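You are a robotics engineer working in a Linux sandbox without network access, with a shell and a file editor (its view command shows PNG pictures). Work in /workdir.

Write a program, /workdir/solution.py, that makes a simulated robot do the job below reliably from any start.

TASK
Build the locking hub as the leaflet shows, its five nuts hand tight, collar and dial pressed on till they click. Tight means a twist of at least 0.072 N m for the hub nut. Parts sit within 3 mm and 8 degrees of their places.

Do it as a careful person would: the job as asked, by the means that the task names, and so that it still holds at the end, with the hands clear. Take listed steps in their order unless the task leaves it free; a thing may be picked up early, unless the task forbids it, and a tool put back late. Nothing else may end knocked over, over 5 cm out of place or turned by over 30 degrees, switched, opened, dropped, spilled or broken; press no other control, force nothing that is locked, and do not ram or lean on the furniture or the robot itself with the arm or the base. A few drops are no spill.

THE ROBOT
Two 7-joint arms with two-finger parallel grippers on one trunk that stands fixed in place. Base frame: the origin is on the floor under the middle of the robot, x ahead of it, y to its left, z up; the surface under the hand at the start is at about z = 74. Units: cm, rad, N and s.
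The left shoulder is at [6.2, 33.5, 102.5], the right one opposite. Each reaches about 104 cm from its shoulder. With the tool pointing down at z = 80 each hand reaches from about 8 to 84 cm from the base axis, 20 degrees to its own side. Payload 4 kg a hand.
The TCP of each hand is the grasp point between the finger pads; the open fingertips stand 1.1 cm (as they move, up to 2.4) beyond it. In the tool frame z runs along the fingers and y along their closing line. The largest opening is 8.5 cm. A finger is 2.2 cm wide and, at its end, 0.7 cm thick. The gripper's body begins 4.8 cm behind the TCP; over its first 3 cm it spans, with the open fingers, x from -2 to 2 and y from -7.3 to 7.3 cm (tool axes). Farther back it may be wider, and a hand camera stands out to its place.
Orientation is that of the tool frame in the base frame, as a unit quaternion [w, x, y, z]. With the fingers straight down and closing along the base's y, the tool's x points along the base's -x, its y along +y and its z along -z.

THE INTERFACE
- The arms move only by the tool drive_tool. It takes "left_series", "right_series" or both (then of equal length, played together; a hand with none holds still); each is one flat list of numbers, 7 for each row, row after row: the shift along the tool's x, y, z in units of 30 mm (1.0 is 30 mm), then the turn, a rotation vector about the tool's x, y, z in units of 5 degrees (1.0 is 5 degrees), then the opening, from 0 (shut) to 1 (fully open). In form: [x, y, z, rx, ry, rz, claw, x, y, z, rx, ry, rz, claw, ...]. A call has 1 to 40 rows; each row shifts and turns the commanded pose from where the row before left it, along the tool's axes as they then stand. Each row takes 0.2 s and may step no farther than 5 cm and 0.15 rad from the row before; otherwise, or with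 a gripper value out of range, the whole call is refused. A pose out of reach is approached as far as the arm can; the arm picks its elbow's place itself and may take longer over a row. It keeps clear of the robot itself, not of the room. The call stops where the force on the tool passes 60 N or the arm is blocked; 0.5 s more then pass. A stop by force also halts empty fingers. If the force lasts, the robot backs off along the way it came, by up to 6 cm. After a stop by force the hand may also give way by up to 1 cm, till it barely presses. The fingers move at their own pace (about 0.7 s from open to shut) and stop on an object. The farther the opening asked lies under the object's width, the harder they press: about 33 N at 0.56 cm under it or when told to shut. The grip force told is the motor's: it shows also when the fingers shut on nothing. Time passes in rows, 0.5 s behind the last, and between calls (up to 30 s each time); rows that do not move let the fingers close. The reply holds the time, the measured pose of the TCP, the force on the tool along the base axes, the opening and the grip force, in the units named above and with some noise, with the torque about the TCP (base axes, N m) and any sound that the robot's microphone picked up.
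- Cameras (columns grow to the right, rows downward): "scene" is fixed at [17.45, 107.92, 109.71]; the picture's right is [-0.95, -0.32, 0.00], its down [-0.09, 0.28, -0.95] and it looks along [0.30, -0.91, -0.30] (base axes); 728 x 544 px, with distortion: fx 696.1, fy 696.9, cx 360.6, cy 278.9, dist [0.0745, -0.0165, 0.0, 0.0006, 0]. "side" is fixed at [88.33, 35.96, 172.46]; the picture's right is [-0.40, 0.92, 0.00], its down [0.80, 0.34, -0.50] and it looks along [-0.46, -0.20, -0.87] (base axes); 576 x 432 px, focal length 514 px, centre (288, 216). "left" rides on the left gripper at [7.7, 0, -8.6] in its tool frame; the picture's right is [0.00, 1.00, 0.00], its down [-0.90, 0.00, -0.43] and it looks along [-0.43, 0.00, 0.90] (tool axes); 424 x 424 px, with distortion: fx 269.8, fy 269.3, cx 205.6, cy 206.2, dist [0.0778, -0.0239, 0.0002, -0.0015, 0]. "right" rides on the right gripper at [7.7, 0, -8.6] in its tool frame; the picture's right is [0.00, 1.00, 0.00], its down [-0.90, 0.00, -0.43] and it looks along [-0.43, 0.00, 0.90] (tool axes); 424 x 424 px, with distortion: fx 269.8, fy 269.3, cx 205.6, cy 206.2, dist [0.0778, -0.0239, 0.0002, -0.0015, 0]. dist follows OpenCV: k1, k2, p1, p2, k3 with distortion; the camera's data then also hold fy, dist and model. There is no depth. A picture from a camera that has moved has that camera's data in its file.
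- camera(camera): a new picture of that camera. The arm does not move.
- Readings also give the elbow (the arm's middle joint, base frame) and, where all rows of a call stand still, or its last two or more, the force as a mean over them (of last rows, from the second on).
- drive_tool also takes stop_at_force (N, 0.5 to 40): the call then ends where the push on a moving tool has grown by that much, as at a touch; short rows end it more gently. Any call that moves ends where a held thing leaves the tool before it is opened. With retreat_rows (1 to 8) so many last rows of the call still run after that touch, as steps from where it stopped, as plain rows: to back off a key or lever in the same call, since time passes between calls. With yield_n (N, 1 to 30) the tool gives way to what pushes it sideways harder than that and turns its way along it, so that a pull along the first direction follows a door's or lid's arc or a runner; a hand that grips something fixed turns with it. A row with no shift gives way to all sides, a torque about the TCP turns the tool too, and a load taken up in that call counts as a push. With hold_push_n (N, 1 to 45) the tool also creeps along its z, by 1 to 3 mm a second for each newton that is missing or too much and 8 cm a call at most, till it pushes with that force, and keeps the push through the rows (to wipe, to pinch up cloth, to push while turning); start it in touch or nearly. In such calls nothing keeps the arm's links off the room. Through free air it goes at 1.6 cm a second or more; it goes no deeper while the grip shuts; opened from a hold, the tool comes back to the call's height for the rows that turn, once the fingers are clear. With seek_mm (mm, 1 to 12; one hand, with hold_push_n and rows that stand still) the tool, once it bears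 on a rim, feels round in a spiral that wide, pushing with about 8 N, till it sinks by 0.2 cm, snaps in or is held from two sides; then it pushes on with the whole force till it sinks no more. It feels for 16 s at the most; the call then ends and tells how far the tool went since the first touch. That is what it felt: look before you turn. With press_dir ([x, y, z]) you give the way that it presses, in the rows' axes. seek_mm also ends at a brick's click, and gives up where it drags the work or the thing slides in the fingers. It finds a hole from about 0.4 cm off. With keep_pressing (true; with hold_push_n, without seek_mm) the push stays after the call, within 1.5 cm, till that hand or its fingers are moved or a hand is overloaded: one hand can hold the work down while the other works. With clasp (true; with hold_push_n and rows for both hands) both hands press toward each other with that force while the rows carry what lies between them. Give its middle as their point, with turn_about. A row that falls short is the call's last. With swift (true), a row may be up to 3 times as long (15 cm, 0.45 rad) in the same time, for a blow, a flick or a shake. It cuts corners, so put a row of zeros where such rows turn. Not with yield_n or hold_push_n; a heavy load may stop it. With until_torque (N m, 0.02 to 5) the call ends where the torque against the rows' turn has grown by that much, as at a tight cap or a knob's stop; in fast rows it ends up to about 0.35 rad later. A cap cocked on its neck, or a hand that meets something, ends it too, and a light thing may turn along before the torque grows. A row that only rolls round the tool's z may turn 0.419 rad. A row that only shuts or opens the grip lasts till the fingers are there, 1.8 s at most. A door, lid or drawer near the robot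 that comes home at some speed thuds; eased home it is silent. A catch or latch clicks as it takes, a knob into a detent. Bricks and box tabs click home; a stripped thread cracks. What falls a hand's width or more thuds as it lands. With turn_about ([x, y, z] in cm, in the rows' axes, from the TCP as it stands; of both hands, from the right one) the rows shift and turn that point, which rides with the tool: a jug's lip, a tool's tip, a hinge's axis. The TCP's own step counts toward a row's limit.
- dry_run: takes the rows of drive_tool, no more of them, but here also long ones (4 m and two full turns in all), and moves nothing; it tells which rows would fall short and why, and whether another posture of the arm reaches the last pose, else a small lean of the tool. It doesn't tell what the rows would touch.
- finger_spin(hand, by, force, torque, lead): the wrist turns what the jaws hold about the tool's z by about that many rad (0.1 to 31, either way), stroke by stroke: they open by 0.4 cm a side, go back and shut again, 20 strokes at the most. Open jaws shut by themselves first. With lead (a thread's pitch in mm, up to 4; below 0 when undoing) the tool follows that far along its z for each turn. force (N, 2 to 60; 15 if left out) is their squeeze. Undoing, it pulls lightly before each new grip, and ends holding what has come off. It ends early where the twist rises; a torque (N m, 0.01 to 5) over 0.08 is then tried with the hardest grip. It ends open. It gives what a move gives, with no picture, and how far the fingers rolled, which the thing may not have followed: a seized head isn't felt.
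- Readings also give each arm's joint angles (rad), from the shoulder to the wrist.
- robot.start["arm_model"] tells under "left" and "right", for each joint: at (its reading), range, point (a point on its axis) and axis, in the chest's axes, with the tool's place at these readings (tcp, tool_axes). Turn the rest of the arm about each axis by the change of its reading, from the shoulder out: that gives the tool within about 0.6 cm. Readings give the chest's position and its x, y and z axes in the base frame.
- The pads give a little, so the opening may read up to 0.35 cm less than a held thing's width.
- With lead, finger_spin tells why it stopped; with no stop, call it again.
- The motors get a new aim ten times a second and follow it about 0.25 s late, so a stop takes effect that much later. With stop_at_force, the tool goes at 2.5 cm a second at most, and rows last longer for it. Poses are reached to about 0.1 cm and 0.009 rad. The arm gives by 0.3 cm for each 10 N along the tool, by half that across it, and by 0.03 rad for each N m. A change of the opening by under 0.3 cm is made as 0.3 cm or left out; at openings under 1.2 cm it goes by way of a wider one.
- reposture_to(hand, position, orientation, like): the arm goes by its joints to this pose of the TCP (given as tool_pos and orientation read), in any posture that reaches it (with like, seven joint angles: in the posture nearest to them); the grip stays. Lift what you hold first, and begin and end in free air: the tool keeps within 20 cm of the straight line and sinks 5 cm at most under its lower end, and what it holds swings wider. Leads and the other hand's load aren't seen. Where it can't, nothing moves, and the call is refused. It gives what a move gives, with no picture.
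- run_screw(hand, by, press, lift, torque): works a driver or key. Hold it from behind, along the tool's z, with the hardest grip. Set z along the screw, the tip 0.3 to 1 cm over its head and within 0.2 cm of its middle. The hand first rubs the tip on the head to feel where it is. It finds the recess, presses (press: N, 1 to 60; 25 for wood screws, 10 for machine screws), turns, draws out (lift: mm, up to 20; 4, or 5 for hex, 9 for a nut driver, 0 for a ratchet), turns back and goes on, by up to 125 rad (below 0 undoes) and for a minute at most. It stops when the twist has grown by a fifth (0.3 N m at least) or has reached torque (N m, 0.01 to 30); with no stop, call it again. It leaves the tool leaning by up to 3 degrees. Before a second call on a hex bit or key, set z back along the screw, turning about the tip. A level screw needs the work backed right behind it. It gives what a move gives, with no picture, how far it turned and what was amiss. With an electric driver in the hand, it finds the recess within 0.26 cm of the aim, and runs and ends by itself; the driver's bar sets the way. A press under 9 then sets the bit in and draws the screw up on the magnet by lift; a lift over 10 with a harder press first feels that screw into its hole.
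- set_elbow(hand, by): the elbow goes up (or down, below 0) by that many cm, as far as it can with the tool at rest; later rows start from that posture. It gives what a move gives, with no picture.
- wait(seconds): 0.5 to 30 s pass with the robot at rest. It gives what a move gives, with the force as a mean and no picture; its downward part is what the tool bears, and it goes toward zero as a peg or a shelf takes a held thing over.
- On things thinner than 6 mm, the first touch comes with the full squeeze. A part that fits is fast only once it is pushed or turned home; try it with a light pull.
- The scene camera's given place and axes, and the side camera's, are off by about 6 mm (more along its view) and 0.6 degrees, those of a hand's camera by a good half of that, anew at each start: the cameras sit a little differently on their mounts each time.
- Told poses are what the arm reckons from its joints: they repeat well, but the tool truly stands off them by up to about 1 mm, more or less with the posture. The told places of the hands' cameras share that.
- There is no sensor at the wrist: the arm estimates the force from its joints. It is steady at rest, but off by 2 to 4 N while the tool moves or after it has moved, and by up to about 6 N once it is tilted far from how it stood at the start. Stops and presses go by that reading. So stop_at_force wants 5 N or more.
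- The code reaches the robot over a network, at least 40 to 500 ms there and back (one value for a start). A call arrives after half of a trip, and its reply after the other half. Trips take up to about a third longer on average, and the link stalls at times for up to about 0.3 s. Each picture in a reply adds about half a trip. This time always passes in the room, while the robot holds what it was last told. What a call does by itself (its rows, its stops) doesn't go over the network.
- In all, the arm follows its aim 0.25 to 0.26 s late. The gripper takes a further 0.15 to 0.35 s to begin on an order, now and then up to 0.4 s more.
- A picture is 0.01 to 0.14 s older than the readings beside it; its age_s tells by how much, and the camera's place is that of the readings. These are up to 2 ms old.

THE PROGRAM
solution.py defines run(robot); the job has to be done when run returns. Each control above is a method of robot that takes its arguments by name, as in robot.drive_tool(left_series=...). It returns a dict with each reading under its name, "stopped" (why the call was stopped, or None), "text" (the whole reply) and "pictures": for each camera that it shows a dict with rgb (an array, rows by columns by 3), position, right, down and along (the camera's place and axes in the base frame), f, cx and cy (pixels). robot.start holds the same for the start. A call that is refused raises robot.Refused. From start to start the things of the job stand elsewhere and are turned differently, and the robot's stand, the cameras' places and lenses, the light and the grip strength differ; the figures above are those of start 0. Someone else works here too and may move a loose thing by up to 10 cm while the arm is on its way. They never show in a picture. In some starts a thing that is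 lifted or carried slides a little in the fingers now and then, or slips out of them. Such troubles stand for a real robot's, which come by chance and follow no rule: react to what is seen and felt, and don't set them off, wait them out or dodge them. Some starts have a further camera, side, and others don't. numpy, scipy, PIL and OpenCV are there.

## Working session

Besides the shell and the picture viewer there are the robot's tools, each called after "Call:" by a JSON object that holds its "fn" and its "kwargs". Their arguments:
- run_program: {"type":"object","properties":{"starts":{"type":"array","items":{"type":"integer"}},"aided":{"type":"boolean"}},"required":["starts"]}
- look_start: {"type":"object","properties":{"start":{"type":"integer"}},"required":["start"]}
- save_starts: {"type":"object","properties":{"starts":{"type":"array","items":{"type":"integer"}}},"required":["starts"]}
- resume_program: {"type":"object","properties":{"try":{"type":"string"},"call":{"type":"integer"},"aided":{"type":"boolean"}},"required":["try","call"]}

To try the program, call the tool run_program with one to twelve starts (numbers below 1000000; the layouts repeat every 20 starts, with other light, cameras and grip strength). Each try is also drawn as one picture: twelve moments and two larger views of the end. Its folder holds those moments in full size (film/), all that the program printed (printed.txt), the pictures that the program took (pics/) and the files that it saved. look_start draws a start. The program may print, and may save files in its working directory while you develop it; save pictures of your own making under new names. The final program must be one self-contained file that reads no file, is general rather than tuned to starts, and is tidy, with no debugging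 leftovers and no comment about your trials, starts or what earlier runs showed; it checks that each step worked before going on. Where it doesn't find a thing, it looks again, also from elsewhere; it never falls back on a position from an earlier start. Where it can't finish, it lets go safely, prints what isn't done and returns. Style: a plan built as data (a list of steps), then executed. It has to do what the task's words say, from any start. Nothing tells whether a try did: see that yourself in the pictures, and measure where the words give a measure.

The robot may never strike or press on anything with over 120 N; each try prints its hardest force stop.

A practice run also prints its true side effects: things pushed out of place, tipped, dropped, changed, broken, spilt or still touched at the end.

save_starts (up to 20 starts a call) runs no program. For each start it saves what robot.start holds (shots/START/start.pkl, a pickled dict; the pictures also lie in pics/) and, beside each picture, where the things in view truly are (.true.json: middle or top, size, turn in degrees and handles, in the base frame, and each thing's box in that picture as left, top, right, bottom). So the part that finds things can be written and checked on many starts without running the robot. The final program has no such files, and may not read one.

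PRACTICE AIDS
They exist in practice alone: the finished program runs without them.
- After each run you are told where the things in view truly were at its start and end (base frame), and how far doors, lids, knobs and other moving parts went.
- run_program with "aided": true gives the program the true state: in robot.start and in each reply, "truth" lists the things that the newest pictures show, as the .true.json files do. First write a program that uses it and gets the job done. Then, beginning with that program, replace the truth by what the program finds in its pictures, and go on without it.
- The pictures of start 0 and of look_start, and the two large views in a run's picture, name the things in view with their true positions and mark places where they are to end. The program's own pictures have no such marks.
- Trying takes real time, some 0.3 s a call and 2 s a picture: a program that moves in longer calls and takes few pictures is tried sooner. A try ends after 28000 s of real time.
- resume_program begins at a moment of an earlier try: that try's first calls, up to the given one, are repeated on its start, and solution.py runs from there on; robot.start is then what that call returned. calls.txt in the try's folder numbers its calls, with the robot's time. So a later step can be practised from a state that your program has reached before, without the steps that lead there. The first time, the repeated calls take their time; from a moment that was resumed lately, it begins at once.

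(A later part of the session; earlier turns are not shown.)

```bash
cd /workdir && ls && wc -l src/* && cat src/00_head.py src/10_geometry.py src/20_models.py
```

```text
dev
pics
runs
shots
solution.py
src
src_bak0
src_bak1
src_bak2
src_bak3
src_bak4
start0
   19 src/00_head.py
  195 src/10_geometry.py
  165 src/20_models.py
  182 src/30_vision.py
  142 src/35_search.py
  161 src/36_lost.py
  145 src/40_hand.py
  212 src/45_bench.py
  438 src/50_job.py
 1659 total
import contextlib
import copy
import functools
import itertools
import math
from dataclasses import dataclass

import cv2
import numpy as np
from scipy.ndimage import maximum_filter1d
from scipy.spatial.transform import Rotation

TABLE = 74.0        # cm
HIGH = 108.0        # cm, above everything on the table
PLAY = 1.3          # cm that the fingers open beyond a part's width to take it
NUT_TORQUE = 0.2    # N m
ATTEMPTS = 5


# ----------------------------------------------------------------------------- geometry

def turn(vector):
    return Rotation.from_rotvec(vector).as_matrix()


def turn_z(angle):
    return turn([0.0, 0.0, angle])


def wrap(angle, period=2 * math.pi):
    return (angle + period / 2) % period - period / 2


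def polar(radius, angle):
    return np.stack([radius * np.cos(angle), radius * np.sin(angle)], -1)


def length(vector):
    return float(np.linalg.norm(vector))


def make_pose(xy, z=TABLE, yaw=0.0):
    """A pose is x, y, z of a thing's foot, its leans about x and y, and its yaw."""
    return np.array([xy[0], xy[1], z, 0.0, 0.0, yaw])


def axes_of(pose):
    return turn([pose[3], pose[4], 0.0]) @ turn_z(pose[5])


def to_world(pose, points):
    return np.asarray(points) @ axes_of(pose).T + pose[:3]


def to_local(pose, points):
    return (np.asarray(points) - pose[:3]) @ axes_of(pose)


def pose_from(position, axes):
    x, y, z = axes[:, 2]
    lean = polar(math.atan2(math.hypot(x, y), z), math.atan2(x, -y))
    flat = turn([*lean, 0.0]).T @ axes
    return np.r_[position, lean, math.atan2(flat[1, 0], flat[0, 0])]


def compose(pose, inner):
    """The pose of something whose pose within `pose` is `inner`."""
    whole = pose_from(to_world(pose, inner[:3]), axes_of(pose) @ axes_of(inner))
    whole[5] = pose[5] + inner[5] + wrap(whole[5] - pose[5] - inner[5])
    return whole


def invert(pose):
    inverse = pose_from(to_local(pose, np.zeros(3)), axes_of(pose).T)
    inverse[5] = wrap(inverse[5] + pose[5]) - pose[5]
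    return inverse


def raised(pose, height):
    return pose + [0, 0, height, 0, 0, 0]


def lean_of(pose):
    return length(pose[3:5])


def spun(pose, angle):
    return pose + [0, 0, 0, 0, 0, angle]


def leaning(pose, angle):
    """Turned about its own y axis."""
    return compose(pose, np.array([0.0, 0.0, 0.0, 0.0, angle, 0.0]))


def square(half_side, step):
    line = np.arange(-round(half_side / step), round(half_side / step) + 1) * step
    return np.stack(np.meshgrid(line, line, indexing="ij"), -1)


def with_z(xy, z):
    xy = np.asarray(xy, float)
    return np.concatenate([xy, np.broadcast_to(z, xy.shape[:-1])[..., None]], -1)


class Solid:
    def distance(self, points):
        """About how far points lie outside it."""
        return np.maximum(self.margin(points[:, :2]), np.maximum(points[:, 2] - self.z1, self.z0 - points[:, 2]))

    def showing(self, edges):
        twin = copy.copy(self)
        twin.edges = edges
        return twin


class Tube(Solid):
    """An upright cylinder, with a bore if one is given. `edges` names the ones that show well:
    t top rim, i top of the bore, b bottom rim, j bottom of the bore, s sides."""

    def __init__(self, radius, z0, z1, bore=0.0, at=(0.0, 0.0), edges="tibs"):
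        self.radius, self.z0, self.z1, self.bore = radius, z0, z1, bore
        self.at, self.edges = np.array(at, float), edges

    def moved(self, xy, z):
        return Tube(self.radius, self.z0 + z, self.z1 + z, self.bore, self.at + xy, self.edges)

    def outline(self, eye, spacing):
        """Points on the edges and the edges' directions there."""
        rims = {"t": (self.radius, self.z1), "b": (self.radius, self.z0),
                "i": (self.bore, self.z1), "j": (self.bore, self.z0)}
        for key, (radius, z) in rims.items():
            if key in self.edges and radius > 0:
                angle = np.linspace(0, 2 * math.pi, max(12, int(2 * math.pi * radius / spacing)), False)
                yield with_z(self.at + polar(radius, angle), z), with_z(polar(1.0, angle + math.pi / 2), 0.0)
        away = eye[:2] - self.at
        if "s" in self.edges and length(away) > 1.5 * self.radius:
            z = np.arange(self.z0 + spacing, self.z1 - spacing / 2, 2 * spacing)
            for side in (-1, 1):
                angle = math.atan2(away[1], away[0]) + side * math.acos(self.radius / length(away))
                foot = np.tile(self.at + polar(self.radius, angle), (len(z), 1))
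                yield with_z(foot, z), np.tile([0.0, 0.0, 1.0], (len(z), 1))

    def hides(self, points, eye, skin=0.012):
        ray = eye - points
        rise = np.where(np.abs(ray[:, 2]) < 1e-6, 1e-6, ray[:, 2])
        low, high = (np.clip((z - points[:, 2]) / rise, 0, 1) for z in (self.z0 + skin, self.z1 - skin))
        enter, leave = np.where(rise > 0, (low, high), (high, low))
        start, flat = points[:, :2] - self.at, ray[:, :2]
        nearest = np.clip(-(start * flat).sum(1) / ((flat * flat).sum(1) + 1e-9), enter, leave)
        near, first, last = (np.hypot(*(start + t[:, None] * flat).T) for t in (nearest, enter, leave))
        return (leave > enter) & (near < self.radius - skin) & (np.maximum(first, last) > self.bore + skin)

    def hull(self):
        rim = self.at + polar(self.radius, np.linspace(0, 2 * math.pi, 24, False))
        return np.r_[with_z(rim, self.z0), with_z(rim, self.z1)]

    def margin(self, xy):
        radius = np.hypot(xy[..., 0] - self.at[0], xy[..., 1] - self.at[1])
        return np.maximum(radius - self.radius, self.bore - radius) if self.bore else radius - self.radius


class Block(Solid):
    """An upright prism over a convex polygon whose corners run anticlockwise."""

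    def __init__(self, corners, z0, z1, edges="tbs"):
        self.corners, self.z0, self.z1, self.edges = np.array(corners, float), z0, z1, edges
        self.sides = np.roll(self.corners, -1, 0) - self.corners
        self.normals = self.sides[:, ::-1] * [1, -1] / np.hypot(*self.sides.T)[:, None]
        self.offsets = (self.normals * self.corners).sum(1)

    def moved(self, xy, z):
        """Its turn at the new place is not known, so its edges no longer count."""
        return Block(self.corners + xy, self.z0 + z, self.z1 + z, "")

    def outline(self, eye, spacing):
        for corner, side in zip(self.corners, self.sides):
            count = max(2, int(length(side) / spacing))
            along = corner + side * ((np.arange(count) + 0.5) / count)[:, None]
            for key, z in (("t", self.z1), ("b", self.z0)):
                if key in self.edges:
                    yield with_z(along, z), with_z(np.tile(side / length(side), (count, 1)), 0.0)
            if "s" in self.edges:
                z = np.arange(self.z0 + spacing, self.z1 - spacing / 2, 2 * spacing)
                yield with_z(np.tile(corner, (len(z), 1)), z), np.tile([0.0, 0.0, 1.0], (len(z), 1))

    def hides(self, points, eye, skin=0.012):
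        normals = np.r_[with_z(self.normals, 0.0), [[0, 0, 1], [0, 0, -1]]]
        room = np.r_[self.offsets, self.z1, -self.z0] - skin - points @ normals.T
        rate = (eye - points) @ normals.T
        cross = room / np.where(np.abs(rate) < 1e-9, 1e-9, rate)
        enter = np.where(rate < 0, cross, 0).max(1)
        leave = np.where(rate >= 0, cross, 1).min(1)
        return leave > np.maximum(enter, 0)

    def hull(self):
        return np.r_[with_z(self.corners, self.z0), with_z(self.corners, self.z1)]

    def margin(self, xy):
        return (xy @ self.normals.T - self.offsets).max(-1)


def edges_seen(solids, eye, spacing):
    """Points on the edges that the solids do not hide from the eye, and the edges' directions there."""
    pieces = [piece for solid in solids for piece in solid.outline(eye, spacing)]
    points, along = (np.concatenate(column) for column in zip(*pieces))
    seen = ~np.any([solid.hides(points, eye) for solid in solids], 0)
    return points[seen], along[seen]


def rectangle(half_x, half_y):
    return [(half_x, half_y), (-half_x, half_y), (-half_x, -half_y), (half_x, -half_y)]


# ----------------------------------------------------------------------------- the hand's shape

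FULL_GAP, WRIST, FOREARM, UPPER_ARM = 8.5, 30.95, 31.4, 42.1
TOOL_IN_HAND = np.diag([-1.0, 1.0, -1.0])
CAMERA_PLACE = np.array([7.7, 0.0, -8.6])
CAMERA_AXES = turn([0.0, -0.4455, 0.0]) @ turn_z(math.pi / 2)


def fingertip(gap):
    """How far the fingertips stand beyond the TCP at this opening."""
    return math.sqrt(5.715 ** 2 - (gap / 2 - 0.49) ** 2) - 3.26


def hand_boxes(gap):
    """The fingers, their links and the gripper's body, as x, y and z ranges in tool axes."""
    tip, inner = fingertip(gap), gap / 2
    boxes = [((-3.0, 3.0), (-3.8, 3.8), (-7.8, -6.0))]
    for x, y0, y1, z0, z1 in ((1.1, inner, inner + 0.75, tip - 3.8, tip),
                              (0.8, inner + 0.7, inner + 1.5, tip - 3.8, tip - 0.9),
                              (1.4, inner + 0.4, inner + 3.0, tip - 6.0, tip - 3.6),
                              (2.0, max(inner - 1.0, 0.0), inner + 3.2, -7.8, tip - 4.2)):
        boxes += [((-x, x), (y0, y1), (z0, z1)), ((-x, x), (-y1, -y0), (z0, z1))]
    return boxes


@functools.cache
def hand_surface(gap):
    """Points on the lower and side faces of the hand, the wrist and the camera, in the hand's frame."""
    knuckles = [((-1.6, 1.6), (-y, y), (-9.0, fingertip(gap) - back))
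                for y, back in ((5.0 + gap / 4, 5.4), (6.0 + gap / 6, 6.4), (6.7 + gap / 12, 7.4))]
    behind = [((-5.4, 5.4), (-5.0, 5.0), (-34.0, -8.5)), ((3.0, 11.0), (-2.6, 2.6), (-13.0, -6.8))]
    points = []
    for box in hand_boxes(gap) + knuckles + behind:
        xs, ys, zs = (np.linspace(a, b, min(int((b - a) / step), 16) + 2) for (a, b), step in zip(box, (0.5, 0.5, 1.5)))
        points += [*itertools.product(xs, ys, zs[-1:]), *itertools.product(xs[[0, -1]], ys, zs[:-1])]
    return np.array(points) @ TOOL_IN_HAND


# ----------------------------------------------------------------------------- the things (cm)

FIFTH = 2 * math.pi / 5
STUDS = polar(4.42, FIFTH * np.arange(5))
FLANGE, SHAFT_TOP, STUD_TOP = 5.2, 9.1, 11.08
PITCH = 1.25  # mm

HUB = ([Block(rectangle(8.53, 8.53), 0.0, 0.8, "t"), Tube(7.84, 0.8, 2.24, edges="t"),
        Tube(5.42, 2.24, FLANGE, edges="t"), Tube(1.4, FLANGE, SHAFT_TOP - 0.15, edges="s"),
        Tube(1.24, SHAFT_TOP - 0.15, SHAFT_TOP, edges="t")]
       + [Tube(0.37, FLANGE, STUD_TOP - 0.15, at=at, edges="bs") for at in STUDS]
       + [Tube(0.27, STUD_TOP - 0.15, STUD_TOP, at=at, edges="t") for at in STUDS]
       + [Tube(0.46, 2.24, 4.4, at=-at * 7.02 / 4.42, edges="t") for at in STUDS]
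       + [Tube(0.79, 0.8, 0.93, at=at, edges="t") for at in rectangle(7.23, 7.23)])


RACK_TOP = 3.0
SPACER_POSTS, WASHER_POST = [(-5.0, -3.2), (0.0, -3.2), (5.0, -3.2), (-6.2, 3.0), (-1.8, 3.0)], (4.4, 2.8)
RACK = ([Block(rectangle(8.45, 5.95), 0.0, 1.6, "tb"), Tube(2.0, 1.6, RACK_TOP, at=WASHER_POST, edges=""),
         Tube(1.25, RACK_TOP, 3.55, at=WASHER_POST, edges="t")]
        + [Tube(0.65, 1.6, RACK_TOP, at=at, edges="") for at in SPACER_POSTS]
        + [Tube(0.32, RACK_TOP, 3.6, at=at, edges="t") for at in SPACER_POSTS])


def leaflet_stand(half_width):
    """Steps that enclose the board, which leans back from its bottom edge on the y axis."""
    return [Block(np.array([(22.0, 1), (x, 1), (x, -1), (22.0, -1)]) * [1, half_width], 0.0, 1.9 * (x + 1.5), "")
            for x in np.arange(0.0, 16.0, 1.5)]


def stud_holes(z):
    return [Tube(0.44, z, z, at=at, edges="t") for at in STUDS]


@dataclass(frozen=True, eq=False)
class Part:
    name: str
    solids: list
    colours: tuple
    face: tuple             # inner radius, outer radius and height of the ring that it shows from above
    period: float           # the turn after which it looks the same; 0 if it is round
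    width: float            # between the pads
    grip: tuple             # x and y of its axis and its yaw in the hand's frame; fingertips' height over its foot
    heights: tuple          # of its foot over the table: where it meets its mate, is let go, and is seated
    pressed: tuple = None   # the fingers' gap and the height over its foot at which they press it home

    def hull(self):
        return np.concatenate([solid.hull() for solid in self.solids])

    def wire(self):
        """Its solids with the edges that show from any side; the gear's teeth leave no clean rim."""
        return self.solids if self is GEAR else [solid.showing("tibjs") if solid.z1 > solid.z0 else solid for solid in self.solids]

    def filling(self):
        """Points all through it."""
        plane = square(self.radius, self.radius / 12).reshape(-1, 2)
        grid = np.concatenate([with_z(plane, z) for z in np.linspace(0, self.height, 9)])
        return grid[np.min([solid.distance(grid) for solid in self.solids], 0) <= 1e-6]

    @property
    def height(self):
        return self.hull[:, 2].max()

    @property
    def radius(self):
        return self.hull[:, 0].max()

    @property
    def reversible(self):
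        return self not in (GEAR, COVER, NUT, DIAL)

    def middle(self, pose):
        return to_world(pose, [0.0, 0.0, self.filling[:, 2].mean()])

    def clear_of(self, pose):
        """The pose to which a hand that has let go of it in this one draws back."""
        return compose(pose, make_pose((0.0, 0.0), self.height + 1.0 + 1.5 * self.radius * math.sin(lean_of(pose))))

    def unrest(self, pose):
        """How bad it is to let go of it in this pose. One that is held by its wall would topple onto the
        finger in its bore, so if it cannot be laid flat it had best stand on its edge."""
        tilt = min(lean_of(pose), math.pi - lean_of(pose)) if self.reversible else lean_of(pose)
        return min(2 * tilt, 0.6 + 2 * abs(tilt - math.pi / 2)) if self.grip[1] else tilt


WASHER = Part("thrust washer", [Tube(2.6, 0.0, 0.4, 1.47, edges="tib")],
              ("copper",), (1.5, 2.6, 0.4), 0.0, 5.2, (0.55, 0.0, 0.0, -0.2), (SHAFT_TOP, FLANGE + 1.7, FLANGE))
GEAR = Part("drive gear", [Tube(2.8, 0.0, 1.0, 1.47, edges="j"), Tube(1.945, 1.0, 2.4, 1.47, edges="tib")],
            ("grey",), (1.5, 2.7, 1.2), 0.0, 3.9, (0.55, 0.0, 0.0, 1.2), (SHAFT_TOP, FLANGE + 0.55, FLANGE + 0.4))
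RING = Part("clutch ring", [Tube(3.2, 0.0, 1.4, 2.06, edges="tibj")],
            ("brass", "wood"), (2.1, 3.2, 1.4), 0.0, 6.4, (0.55, 0.0, 0.0, 0.3), (FLANGE + 2.8, FLANGE + 1.55, FLANGE + 1.4))
COLLAR = Part("retaining collar", [Tube(1.9, 0.0, 0.8, 1.48, edges="tibj")],
              ("grey",), (1.5, 1.9, 0.6), 0.0, 3.8, (0.0, 0.0, 0.0, 0.2), (SHAFT_TOP, FLANGE + 3.05, FLANGE + 2.8), (3.3, 0.8))
BODY = Part("hub body", [Tube(5.4, 0.0, 3.4, 3.4, edges="tib")] + stud_holes(3.4),
            ("grey",), (3.4, 5.4, 3.4), FIFTH, 2.18, (0.0, 4.31, math.pi / 2, 1.6), (STUD_TOP, FLANGE + 1.4, FLANGE))
COVER = Part("hub cover", [Tube(5.38, 0.0, 1.2, 2.22, edges="tibj")] + stud_holes(1.2),
             ("grey",), (2.2, 5.4, 1.2), FIFTH, 3.45, (0.0, 3.655, math.pi / 2, 0.2), (STUD_TOP, FLANGE + 3.85, FLANGE + 3.4))
SPACER = Part("stud spacer", [Tube(0.84, 0.0, 0.5, 0.465, edges="tib")],
              ("brass", "wood"), (0.0, 0.85, 0.4), 0.0, 1.68, (0.0, 0.0, 0.0, -0.15), (STUD_TOP, FLANGE + 4.95, FLANGE + 4.6))
NUT = Part("hub nut", [Tube(0.8, 0.0, 0.2, 0.39, edges="bj"), Tube(0.39, 1.3, 1.3, edges="t"),
                       Block(polar(0.75, np.arange(6) * math.pi / 3), 0.2, 1.3, "ts")],
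           ("grey",), (0.0, 0.75, 0.8), math.pi / 3, 1.3, (0.0, 0.0, 0.0, 0.35), (STUD_TOP, STUD_TOP, FLANGE + 5.1))
DIAL = Part("hub dial", [Tube(2.15, 0.0, 0.6, edges=""), Tube(2.57, 0.6, 1.0, edges="t"),
                     Block(rectangle(2.06, 0.45), 1.0, 3.05, "ts")],
            ("red",), (0.0, 2.55, 1.0), math.pi, 0.9, (0.0, 0.0, 0.0, 1.15), (FLANGE + 4.6, FLANGE + 4.15, FLANGE + 4.0), (1.8, 1.0))
STOCK = {BODY: 1, COVER: 1, RING: 1, DIAL: 1, COLLAR: 1, GEAR: 1, WASHER: 1, NUT: 5, SPACER: 5}


@dataclass(eq=False)
class Thing:
    solids: list
    pose: np.ndarray
    part: Part = None
    trust: float = 1.0
    post: tuple = None
    slopes: bool = False

    def room(self, points):
        """How far each of its solids lies from the nearest of these points; far ones are left out."""
        local = to_local(self.pose, points)
        local = local[local[:, 2] < max(solid.z1 for solid in self.solids) + 1.5]
        return [solid.distance(local).min() for solid in self.solids] if len(local) else []
```

```bash
cd /workdir && cat src/50_job.py
```

```text
# ----------------------------------------------------------------------------- skills

class Job:
    def __init__(self, robot):
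        self.bench, self.surveys, self.sounds = None, 0, []
        self.hands = [Hand(robot, name, self.sounds) for name in ("right", "left")]
        self.hand = self.hands[0]

    # ---- getting about

    def travel(self, hand, goal, hover=False, pivot=None):
        """Goes to a pose over everything that is in the way. With `hover` it does not come down at the end."""
        way = self.bench.route(hand, goal, pivot) if self.bench else hand.way_to(goal)
        if way[0, 2] > hand.pose[2] + 0.2:
            hand.move(way[0], step=1.5)
        hand.move(*way[1:], step=2.5 if hand.part else 4.0)
        if not hover and way[-1, 2] > goal[2] + 0.01 and hand.move(goal, touch=8):
            raise Trouble(f"the {hand.name} hand met something on its way down")

    def park(self, hand, far=False):
        place = np.array([34.0, 68.0 * hand.side] if far else [46.0, 54.0 * hand.side])
        if hand.side * (hand.pose[1] - place[1]) < -1.0 or hand.pose[2] < HIGH - 1.2:
            self.travel(hand, make_pose(place, HIGH, hand.easy_yaw(place, 1.6)))
            hand.straighten()

    def make_room(self, hand, place):
        """Parks the other hand, farther off if this one is to reach across."""
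        self.hand, other = hand, self.hands[hand is self.hands[0]]
        self.park(other, far=other.side * place[1] > 15.0)

    # ---- looking

    def survey(self):
        """Pictures of the whole table; each survey takes them from somewhat different places."""
        shift = polar(4.0 * bool(self.surveys), 2.4 * self.surveys)
        self.surveys += 1
        pictures = []
        for hand in self.hands:
            self.park(hand)
        for hand in self.hands:
            self.make_room(hand, (0.0, 0.0))
            hand.opening = FULL_GAP
            for x, y, roll in ((50, 38 * hand.side, 0.0), (66, 34 * hand.side, 0.0), (45 - 11 * hand.side, 0, 2.3)):
                place = shift + (x, y)
                self.travel(hand, make_pose(place, 106.0, hand.easy_yaw(place, roll)))
                pictures.append(hand.look())
        return pictures

    def calibrate(self, hand, hub):
        """Looks at the hub from all round: that tells both where it is and how the camera sits."""
        self.make_room(hand, hub)
        pictures, poses = [], []
        for roll, height, back in ((2.4, 26, 0), (2.4, 15.5, 0), (1.4, 16, 4), (0.4, 15.5, 0), (-0.7, 15.5, 0), (-0.7, 24, 0)):
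            yaw = hand.easy_yaw(hub, roll)
            self.travel(hand, make_pose(hub[:2] - polar(back, yaw), TABLE + height, yaw))
            hand.mount[:] = 0.0
            pictures.append(hand.look())
            poses.append(fit(pictures[-1:], HUB, scan(pictures[-1], HUB, hub, 1.3, 0.12)[0], [1, 1, 1, 0, 0, 0.1])[0])
        terms = np.vstack([np.c_[np.eye(3)[:, :2], -picture.told_axes] for picture in pictures])
        solved = np.linalg.lstsq(terms, (np.array(poses)[:, :3] - [0, 0, TABLE]).ravel(), rcond=None)[0]
        hand.mount[:3] = solved[2:]
        start = make_pose(solved[:2], TABLE, np.median(np.array(poses)[:, 5]))
        hand.hub, share = fit(pictures, HUB, start, [1, 1, 0, 0, 0, 0.1], [0.4] * 3 + [0.007] * 3)
        dbg("hub", hand.name, hand.hub, hand.mount, share)  #DEV
        if share < 0.5:
            raise Trouble(f"the {hand.name} camera's views of the hub do not agree")

    def inspect(self, hand, thing, span):
        """Measures an upright thing from close by, unless the hub hides it. Returns how it lies against where it was thought to be."""
        before, pictures = thing.pose, [] if lean_of(thing.pose) else [hand.look().behind(self.bench.hub.solids, hand.hub)]
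        if best_views(pictures, thing.solids, before, 1):
            pose, share = locate(thing.part, pictures, before, span)
            dbg("seen", thing.part.name, pose, pose[:2] - before[:2], share)  #DEV
            if share < 0.42:
                self.bench.doubts.append(before[:2])
                raise Trouble(f"the {thing.part.name} is not where it was seen")
            thing.pose = make_pose(pose[:2], before[2], pose[5])
            return compose(thing.pose, invert(before))
        return np.zeros(6)

    def see_held(self, hand):
        """Measures how the part lies in the fingers, also if it has slid in them."""
        part, picture = hand.part, hand.look()
        spread = [0.2, 0.1, 0.05, 0.005, 0.04, 0.1 * bool(part.period)]
        held, share = fit([picture.within(hand.pose)], part.solids, hand.held, spread)
        if share < 0.45:
            slides = itertools.product((0.0, -0.3, 0.3, -0.6, 0.6), (0.0, -0.3, -0.6), (0.0, -0.15, 0.15))
            held, share = max((fit([picture.within(hand.pose)], part.solids, hand.held + [x, 0, z, 0, lean, 0], spread)
                               for x, z, lean in slides), key=lambda each: each[1] - 0.1 * length(each[0] - hand.held))
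        dbg("held", held, share, hand.gap)  #DEV
        if share < 0.35:
            raise Trouble(f"the {part.name} is not seen between the fingers")
        hand.held = held
        sunk = -held[2] - fingertip(part.width) - max(part.grip[3], 0.08)
        if abs(held[0] - part.grip[0]) > (0.3 if part is NUT else 0.5) or sunk > 0.3 or lean_of(held) > 0.15:
            raise Trouble(f"the {part.name} has slid in the fingers")
        return picture.without(part.solids, compose(hand.pose, held))

    def see_seated(self, hand, step, slack):
        """Looks down on the hub, from a second side if need be, to see the part within `slack` of its seat."""
        part, hub = step.part, self.bench.hub
        hand.opening = FULL_GAP
        place = compose(hand.hub, step.site)[:2]
        for roll in (1.3, 0.0):
            self.travel(hand, make_pose(place, TABLE + 16.5, hand.easy_yaw(place, roll)))
            picture = hand.look()
            base, _ = fit([picture], hub.solids, hand.hub, [0.1, 0.1, 0.03, 0, 0, 0.005], reaches=(2.5, 1.5, 1.5))
            seat = compose(base, raised(step.site, part.heights[2]))
            pose, share = locate(part, [picture.behind(hub.solids, base)], seat, 0.0, (0.03, 0.03, 0.3, 0.02, 0.02))
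            dbg("seated", part.name, pose - seat, share)  #DEV
            if share > (0.28 if part is GEAR else 0.45) and pose[2] < seat[2] + slack:
                return
        raise Trouble(f"the {part.name} is not seen on its seat")

    def examine(self, step, place, span):
        """The step's part as close pictures from four sides show it, within `span` of a place and however
        it lies. What a wide search finds is looked at again."""
        part, pictures = step.part, []
        hand = min(self.hands, key=lambda hand: abs(length(place[:2] - hand.shoulder[:2]) - 44))
        self.make_room(hand, place)
        hand.opening = FULL_GAP
        for roll in np.array([2.1, 0.7, -0.7, -2.1]) + 0.2 * math.sin(self.surveys):
            yaw = hand.easy_yaw(place, roll)
            pose = make_pose(place[:2] - polar(0.3 * span, yaw), place[2] + max(7.0 + 0.8 * span, 2 * part.radius + 3), yaw)
            if hand.reaches(pose):
                self.travel(hand, pose, hover=True)
                pictures.append(hand.look())
        if not pictures:
            return Thing(part.solids, make_pose(place), part, 0.0)
        things = [Thing(self.bench.hub.solids, hand.hub), *self.bench.others]
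        thing = search_lost(part, pictures, things, place, span, compose(hand.hub, raised(step.site, part.heights[2])))
        note_search(step, hand, pictures, things, place, span, thing.pose, thing.trust - 1)  #DEV
        return self.examine(step, part.middle(thing.pose), 2.0) if span > 8 and thing.trust > 1.25 else thing

    def hunt(self, step, known):
        """Examines the new and the unexplained patches, then the things that a part may have fallen on.
        A doubtful find counts only if there is no better one."""
        bench, part, doubtful = self.bench, step.part, []
        known = [thing for thing in known if thing.part is part and thing.trust <= 1]
        new = [thing for thing in bench.others if thing.part is part and not thing.post
               and all(length(thing.pose[:2] - old.pose[:2]) > 0.7 for old in known)]
        bench.others = [thing for thing in bench.others if thing not in new]
        places = [(thing.pose[:3], 1.5 + part.radius) for thing in new]
        places += [(with_z(patch.mean(0), TABLE), min(np.ptp(patch, axis=0).max() / 2, 4.0) + 2.5)
                   for patch in bench.strays[:5] if len(patch) > 10 * part.radius]
        places += [(bench.hub.pose[:3] + [0, 0, 5.0], 13.0)]
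        places += [(thing.pose[:3], 11.0 if thing is bench.rack else 4.0 + thing.part.radius) for thing in bench.others
                   if thing is bench.rack or thing.part in (BODY, COVER, RING, GEAR, DIAL)]
        for place, span in places:
            if bench.lacks(part):
                thing = self.examine(step, place, span)
                (bench.others if thing.trust > 1.48 else doubtful).append(thing)
        if bench.lacks(part) and any(thing.trust > 1.32 for thing in doubtful):
            bench.others.append(max(doubtful, key=lambda thing: thing.trust))

    # ---- handling

    def reach_for(self, things):
        """Brings the open fingers round one of these things; tells for which grasp."""
        grasp = best_grasp(self.bench, things, self.hands, -1.5 if things and things[0].trust <= 1 else 0.15)
        hand, thing = grasp.hand, grasp.thing
        self.make_room(hand, thing.pose)
        hand.opening = grasp.opening
        self.travel(hand, grasp.approach(4.0), hover=True)
        self.inspect(hand, thing, 1.0)
        grasp = best_grasp(self.bench, [thing], [hand], 0.15)
        dbg("grasp", hand.name, grasp.pose, grasp.cost, grasp.held is None, grasp.width, '' if grasp.draw is None else grasp.draw)  #DEV
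        hand.opening = grasp.opening
        self.travel(hand, grasp.approach(2.0))
        hand.move(grasp.approach(0.4), touch=8)
        grasp.pose = compose(self.inspect(hand, thing, 0.16), grasp.pose)
        hand.move(grasp.pose, step=0.4, touch=8)
        if hand.pose[2] > grasp.pose[2] + 0.25:
            raise Trouble(f"the fingers met something beside the {thing.part.name}")
        return grasp

    def pick(self, grasp):
        hand, part = grasp.hand, grasp.thing.part
        hand.grip(0.0)
        hand.part, hand.width, hand.held = part, hand.gap, compose(invert(hand.pose), grasp.thing.pose)
        self.bench.take(grasp.thing)
        if not part.width - 0.45 < hand.gap < grasp.width + 0.35:
            hand.width = math.inf
            raise Trouble(f"the fingers shut to {hand.gap:.1f} cm, which does not fit the {part.name}")
        hand.move(raised(hand.pose, 1.5), step=0.5)
        if grasp.held is not None:
            hand.held = np.r_[hand.held[0], grasp.held[1], hand.held[2], grasp.held[3:]]
            self.see_held(hand)

    def draw_out(self, grasp):
        """Draws a part that has no room for the fingers out of its corner; tells about where to."""
        hand = grasp.hand
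        self.bench.take(grasp.thing)
        hand.move(raised(hand.pose, -1.0), step=0.1, touch=6)
        hand.move(raised(hand.pose, -0.12), step=0.1)
        hand.move(hand.pose + np.r_[grasp.draw, 0, 0, 0], step=0.3, touch=15)
        hand.move(raised(hand.pose, 1.5))
        return grasp.thing.pose[:3] + grasp.draw

    def let_go(self, hand):
        """Opens the fingers a little and draws them back along their length."""
        part, hand.part = hand.part, None
        hand.grip(max(hand.gap, part.width) + 0.7)
        hand.move(part.clear_of(hand.pose))

    def set_down(self, hand):
        """Tells where."""
        pose = self.bench.landing(hand)
        place = hand.part.middle(compose(pose, hand.held))
        dbg("landing", pose, compose(pose, hand.held))  #DEV
        self.travel(hand, raised(pose, 1.5))
        hand.move(raised(pose, -0.8), step=0.2, touch=7)
        self.let_go(hand)
        if lean_of(pose) > 0.6:
            hand.straighten()
        return place

    def fetch(self, step):
        """Ends with the part in a proper grasp; on the way it is moved to more room or stood up if need be."""
        for _ in range(6):
            grasp = self.reach_for(self.bench.loose(step.part))
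            if grasp.draw is None:
                self.pick(grasp)
                if grasp.held is not None:
                    return grasp.hand
                thing = self.examine(step, self.set_down(grasp.hand), 2.0 + 1.1 * step.part.radius)
            else:
                thing = self.examine(step, self.draw_out(grasp), 4.0 + step.part.radius)
            if thing.trust < 1.4:
                raise Trouble(f"the {step.part.name} is not where it was set down")
            self.bench.others.append(thing)
        raise Trouble(f"the {step.part.name} does not come to stand upright")

    def offer(self, hand, step, nudge=(0.0, 0.0)):
        """Holds the part just over its mate, in line with it; one for a stud is carried round the open bore.
        Returns the hand's pose that would seat it."""
        part = step.part
        entry, _, seat = part.heights
        site = step.site_near(hand.easy_yaw(hand.hub, 1.3) + hand.held[5] - hand.hub[5] + 0.6 * (part is NUT))

        def hand_pose(hub, height):
            held = hand.held * [1, 1, 1, 0, 0, 1] if part is NUT else hand.held
            return compose(compose(hub, site + [*nudge, height, 0, 0, 0]), invert(held))

        self.make_room(hand, hand.hub)
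        self.travel(hand, hand_pose(hand.hub, STUD_TOP + 2.0), pivot=hand.hub if site[:2].any() else None)
        self.see_held(hand)
        hand.move(hand_pose(hand.hub, entry + 1.2), touch=8)
        picture = self.see_held(hand)
        hub, share = fit([picture], self.bench.hub.solids, hand.hub, [0.1, 0.1, 0.1, 0, 0, 0.005], reaches=(2.5, 1.5, 1.5))
        dbg("hub now", hub - hand.hub, share)  #DEV
        hand.move(hand_pose(hub, entry + 0.6), step=0.3, touch=8)
        hand.move(hand_pose(hub, entry + 0.2), step=0.2, touch=8)
        dbg("miss", hand.pose - hand_pose(hub, entry + 0.2))  #DEV
        return hand_pose(hub, seat)

    def lower(self, hand, target):
        """Slides the part down over its mate, and feels for the way where it catches."""
        hand.move(target, step=0.2, touch=10)
        for _ in range(3):
            dbg("lowered", hand.pose - target)  #DEV
            if hand.pose[2] < target[2] + 0.3:
                return
            hand.stand(3, hold_push_n=8, seek_mm=3)
            hand.move(raised(hand.pose, target[2] - hand.pose[2]), step=0.2, touch=10)
        raise Trouble(f"the {hand.part.name} does not slide down")

    def press_home(self, hand, step):
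        """Presses on the part with both fingertips, harder and harder, till it clicks."""
        gap, height = step.part.pressed
        site = step.site_near(hand.easy_yaw(hand.hub, 1.3) - hand.hub[5])
        on_top = compose(hand.hub, raised(site, step.part.heights[2] + height + fingertip(gap)))
        self.make_room(hand, hand.hub)
        hand.opening = gap
        self.travel(hand, raised(on_top, 4.5))
        for force, pace in ((25, 0.2), (40, 0.2), (40, 0.5)):
            if "snap" in self.sounds:
                break
            hand.move(raised(on_top, 1.2), touch=8)
            hand.move(raised(on_top, 0.5), step=0.3, touch=8)
            hand.move(raised(on_top, -4.0), step=pace, touch=force)
            dbg("press", force, hand.pose - on_top, self.sounds[-1])  #DEV
            hand.move(raised(hand.pose, 1.8), step=0.5)
        hand.move(raised(hand.pose, 1.5))
        if "snap" not in self.sounds:
            raise Trouble("no click was heard")

    def start_nut(self, hand, step):
        """Turns the nut on the stud's tip, without letting go, till it holds against a light pull."""
        entry, _, seat = NUT.heights
        for nudge in [(0.0, 0.0)] * 2 + list(polar(0.12, 2 * FIFTH * np.arange(5))):
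            seated = self.offer(hand, step, nudge)
            hand.move(raised(seated, entry - seat - 1.2), step=0.08, touch=6)
            height = hand.pose[2] - seated[2]
            dbg("touch", hand.pose - seated)  #DEV
            if 0.4 < height < 1.2:
                nut = compose(raised(seated, height - 0.08), hand.held * [1, 1, 0, 0, 0, 0])
                hand.move(compose(spun(nut, -1.2), hand.held * [-1, -1, 0, 0, 0, 0]))
                hand.move(raised(hand.pose, 1.5), step=0.1, touch=7)
                dbg("pulled", hand.pose - nut)  #DEV
                if hand.pose[2] < nut[2] + 0.35:
                    hand.part = None
                    return
        raise Trouble("the nut does not take the thread")

    def tighten(self, hand):
        """Screws the nut down till a fresh grip, at the full twist, no longer turns it."""
        seated = TABLE + NUT.heights[2] + NUT.grip[3] + fingertip(NUT.width)
        for _ in range(7):
            tight = hand.spin(20, NUT_TORQUE) and float(hand.reply["fingers rolled"]) < 0.5
            dbg("spin", hand.pose - [0, 0, seated, 0, 0, 0], hand.reply["fingers rolled"], hand.reply["stopped"])  #DEV
            if tight or hand.pose[2] < seated - 0.3 or hand.gap < 1.0:
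                break
        hand.move(raised(hand.pose, 2.5))
        if not tight:
            raise Trouble("the nut did not come tight")

    def free_hands(self):
        for hand in self.hands:
            try:
                if hand.part and abs(hand.gap - hand.width) < 0.4:
                    self.set_down(hand)
            finally:
                if hand.part:
                    self.let_go(hand)
            hand.rise(TABLE + 18)
            hand.straighten()

    def recover(self, step):
        """Frees the hands, looks the table over afresh and hunts for the step's part if it has gone astray."""
        self.free_hands()
        if step.part:
            known = self.bench.others
            self.bench.update(self.survey())
            dbg("strays", *[(patch.mean(0).round(1), len(patch)) for patch in self.bench.strays])  #DEV
            self.hunt(step, known)


# ----------------------------------------------------------------------------- steps

def find_things(job, step):
    pictures = job.survey()
    hub = search_hub(pictures)
    if hub is None:
        raise Trouble("the hub is not in sight")
    job.bench = Bench(hub)
    for hand in job.hands[::-1]:
        job.calibrate(hand, hub)
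    job.bench.hub.pose = np.mean([hand.hub for hand in job.hands], 0)
    job.bench.update(pictures)
    dbg("things", *[(t.part.name[-6:] if t.part else "-", t.pose[[0, 1, 5]].round(1), round(float(t.trust), 2)) for t in job.bench.others])  #DEV
    dbg("strays", *[(patch.mean(0).round(1), len(patch)) for patch in job.bench.strays])  #DEV


def slide_on(job, step):
    """Slides a part over the shaft or the studs, sees that it has settled, and presses it home if it clicks on."""
    _, release, seat = step.part.heights
    there = job.bench.on_mate(step)
    if there:
        job.bench.take(there)
    else:
        hand = job.fetch(step)
        job.lower(hand, raised(job.offer(hand, step), release - seat))
        job.let_go(hand)
        job.see_seated(hand, step, 0.45)
    if step.part.pressed:
        job.press_home(job.hand, step)
    job.bench.build(step)


def screw_on(job, step):
    there = job.bench.on_mate(step)
    if there:
        job.reach_for([there])
        job.bench.take(there)
    else:
        job.start_nut(job.fetch(step), step)
    job.tighten(job.hand)
    job.see_seated(job.hand, step, 0.35)
    job.bench.build(step)


@dataclass(frozen=True, eq=False)
class Step:
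    title: str
    action: object
    part: Part = None
    site: np.ndarray = None     # in the hub's frame

    def site_near(self, yaw):
        """The site, turned as near to this yaw as the studs or the dial's bar allow."""
        period = math.pi if self.part is DIAL else FIFTH
        return spun(self.site, period * round((yaw - self.site[5]) / period))


ON_SHAFT, ON_STUD = make_pose((0.0, 0.0), 0.0), [make_pose(stud, 0.0) for stud in STUDS]
PLAN = [
    Step("find the hub and the parts", find_things),
    Step("thrust washer onto the shaft", slide_on, WASHER, ON_SHAFT),
    Step("drive gear onto the shaft", slide_on, GEAR, ON_SHAFT),
    Step("clutch ring onto the gear", slide_on, RING, ON_SHAFT),
    Step("retaining collar onto the shaft, till it clicks", slide_on, COLLAR, ON_SHAFT),
    Step("hub body over the studs", slide_on, BODY, ON_SHAFT),
    Step("hub cover over the studs", slide_on, COVER, ON_SHAFT),
    *[Step(f"spacer onto stud {k + 1}", slide_on, SPACER, ON_STUD[k]) for k in range(5)],
    *[Step(f"nut onto stud {k + 1}, hand tight", screw_on, NUT, ON_STUD[k]) for k in (0, 2, 4, 1, 3)],
    Step("dial into the cover, till it clicks", slide_on, DIAL, spun(ON_SHAFT, math.pi / 2)),
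]


def carry_out(job, step, refused):
    job.sounds.clear()
    for attempt in range(ATTEMPTS):
        try:
            if attempt:
                job.recover(step)
            stamp(job, step)  #DEV
            step.action(job, step)
            return True
        except (Trouble, refused) as trouble:
            print(f"{step.title}: {trouble}")
            stamp(job, step, trouble)  #DEV
    return False


def run(robot):
    job = Job(robot)
    left = list(PLAN)
    left = resume(job, left)  #DEV
    while left and carry_out(job, left[0], robot.Refused):
        left.pop(0)
    try:
        job.free_hands()
        for hand in job.hands:
            job.park(hand)
    except (Trouble, robot.Refused) as trouble:
        print(f"clear the hands: {trouble}")
    print("Not done: " + "; ".join(step.title for step in left) if left else "The hub is built.")
```

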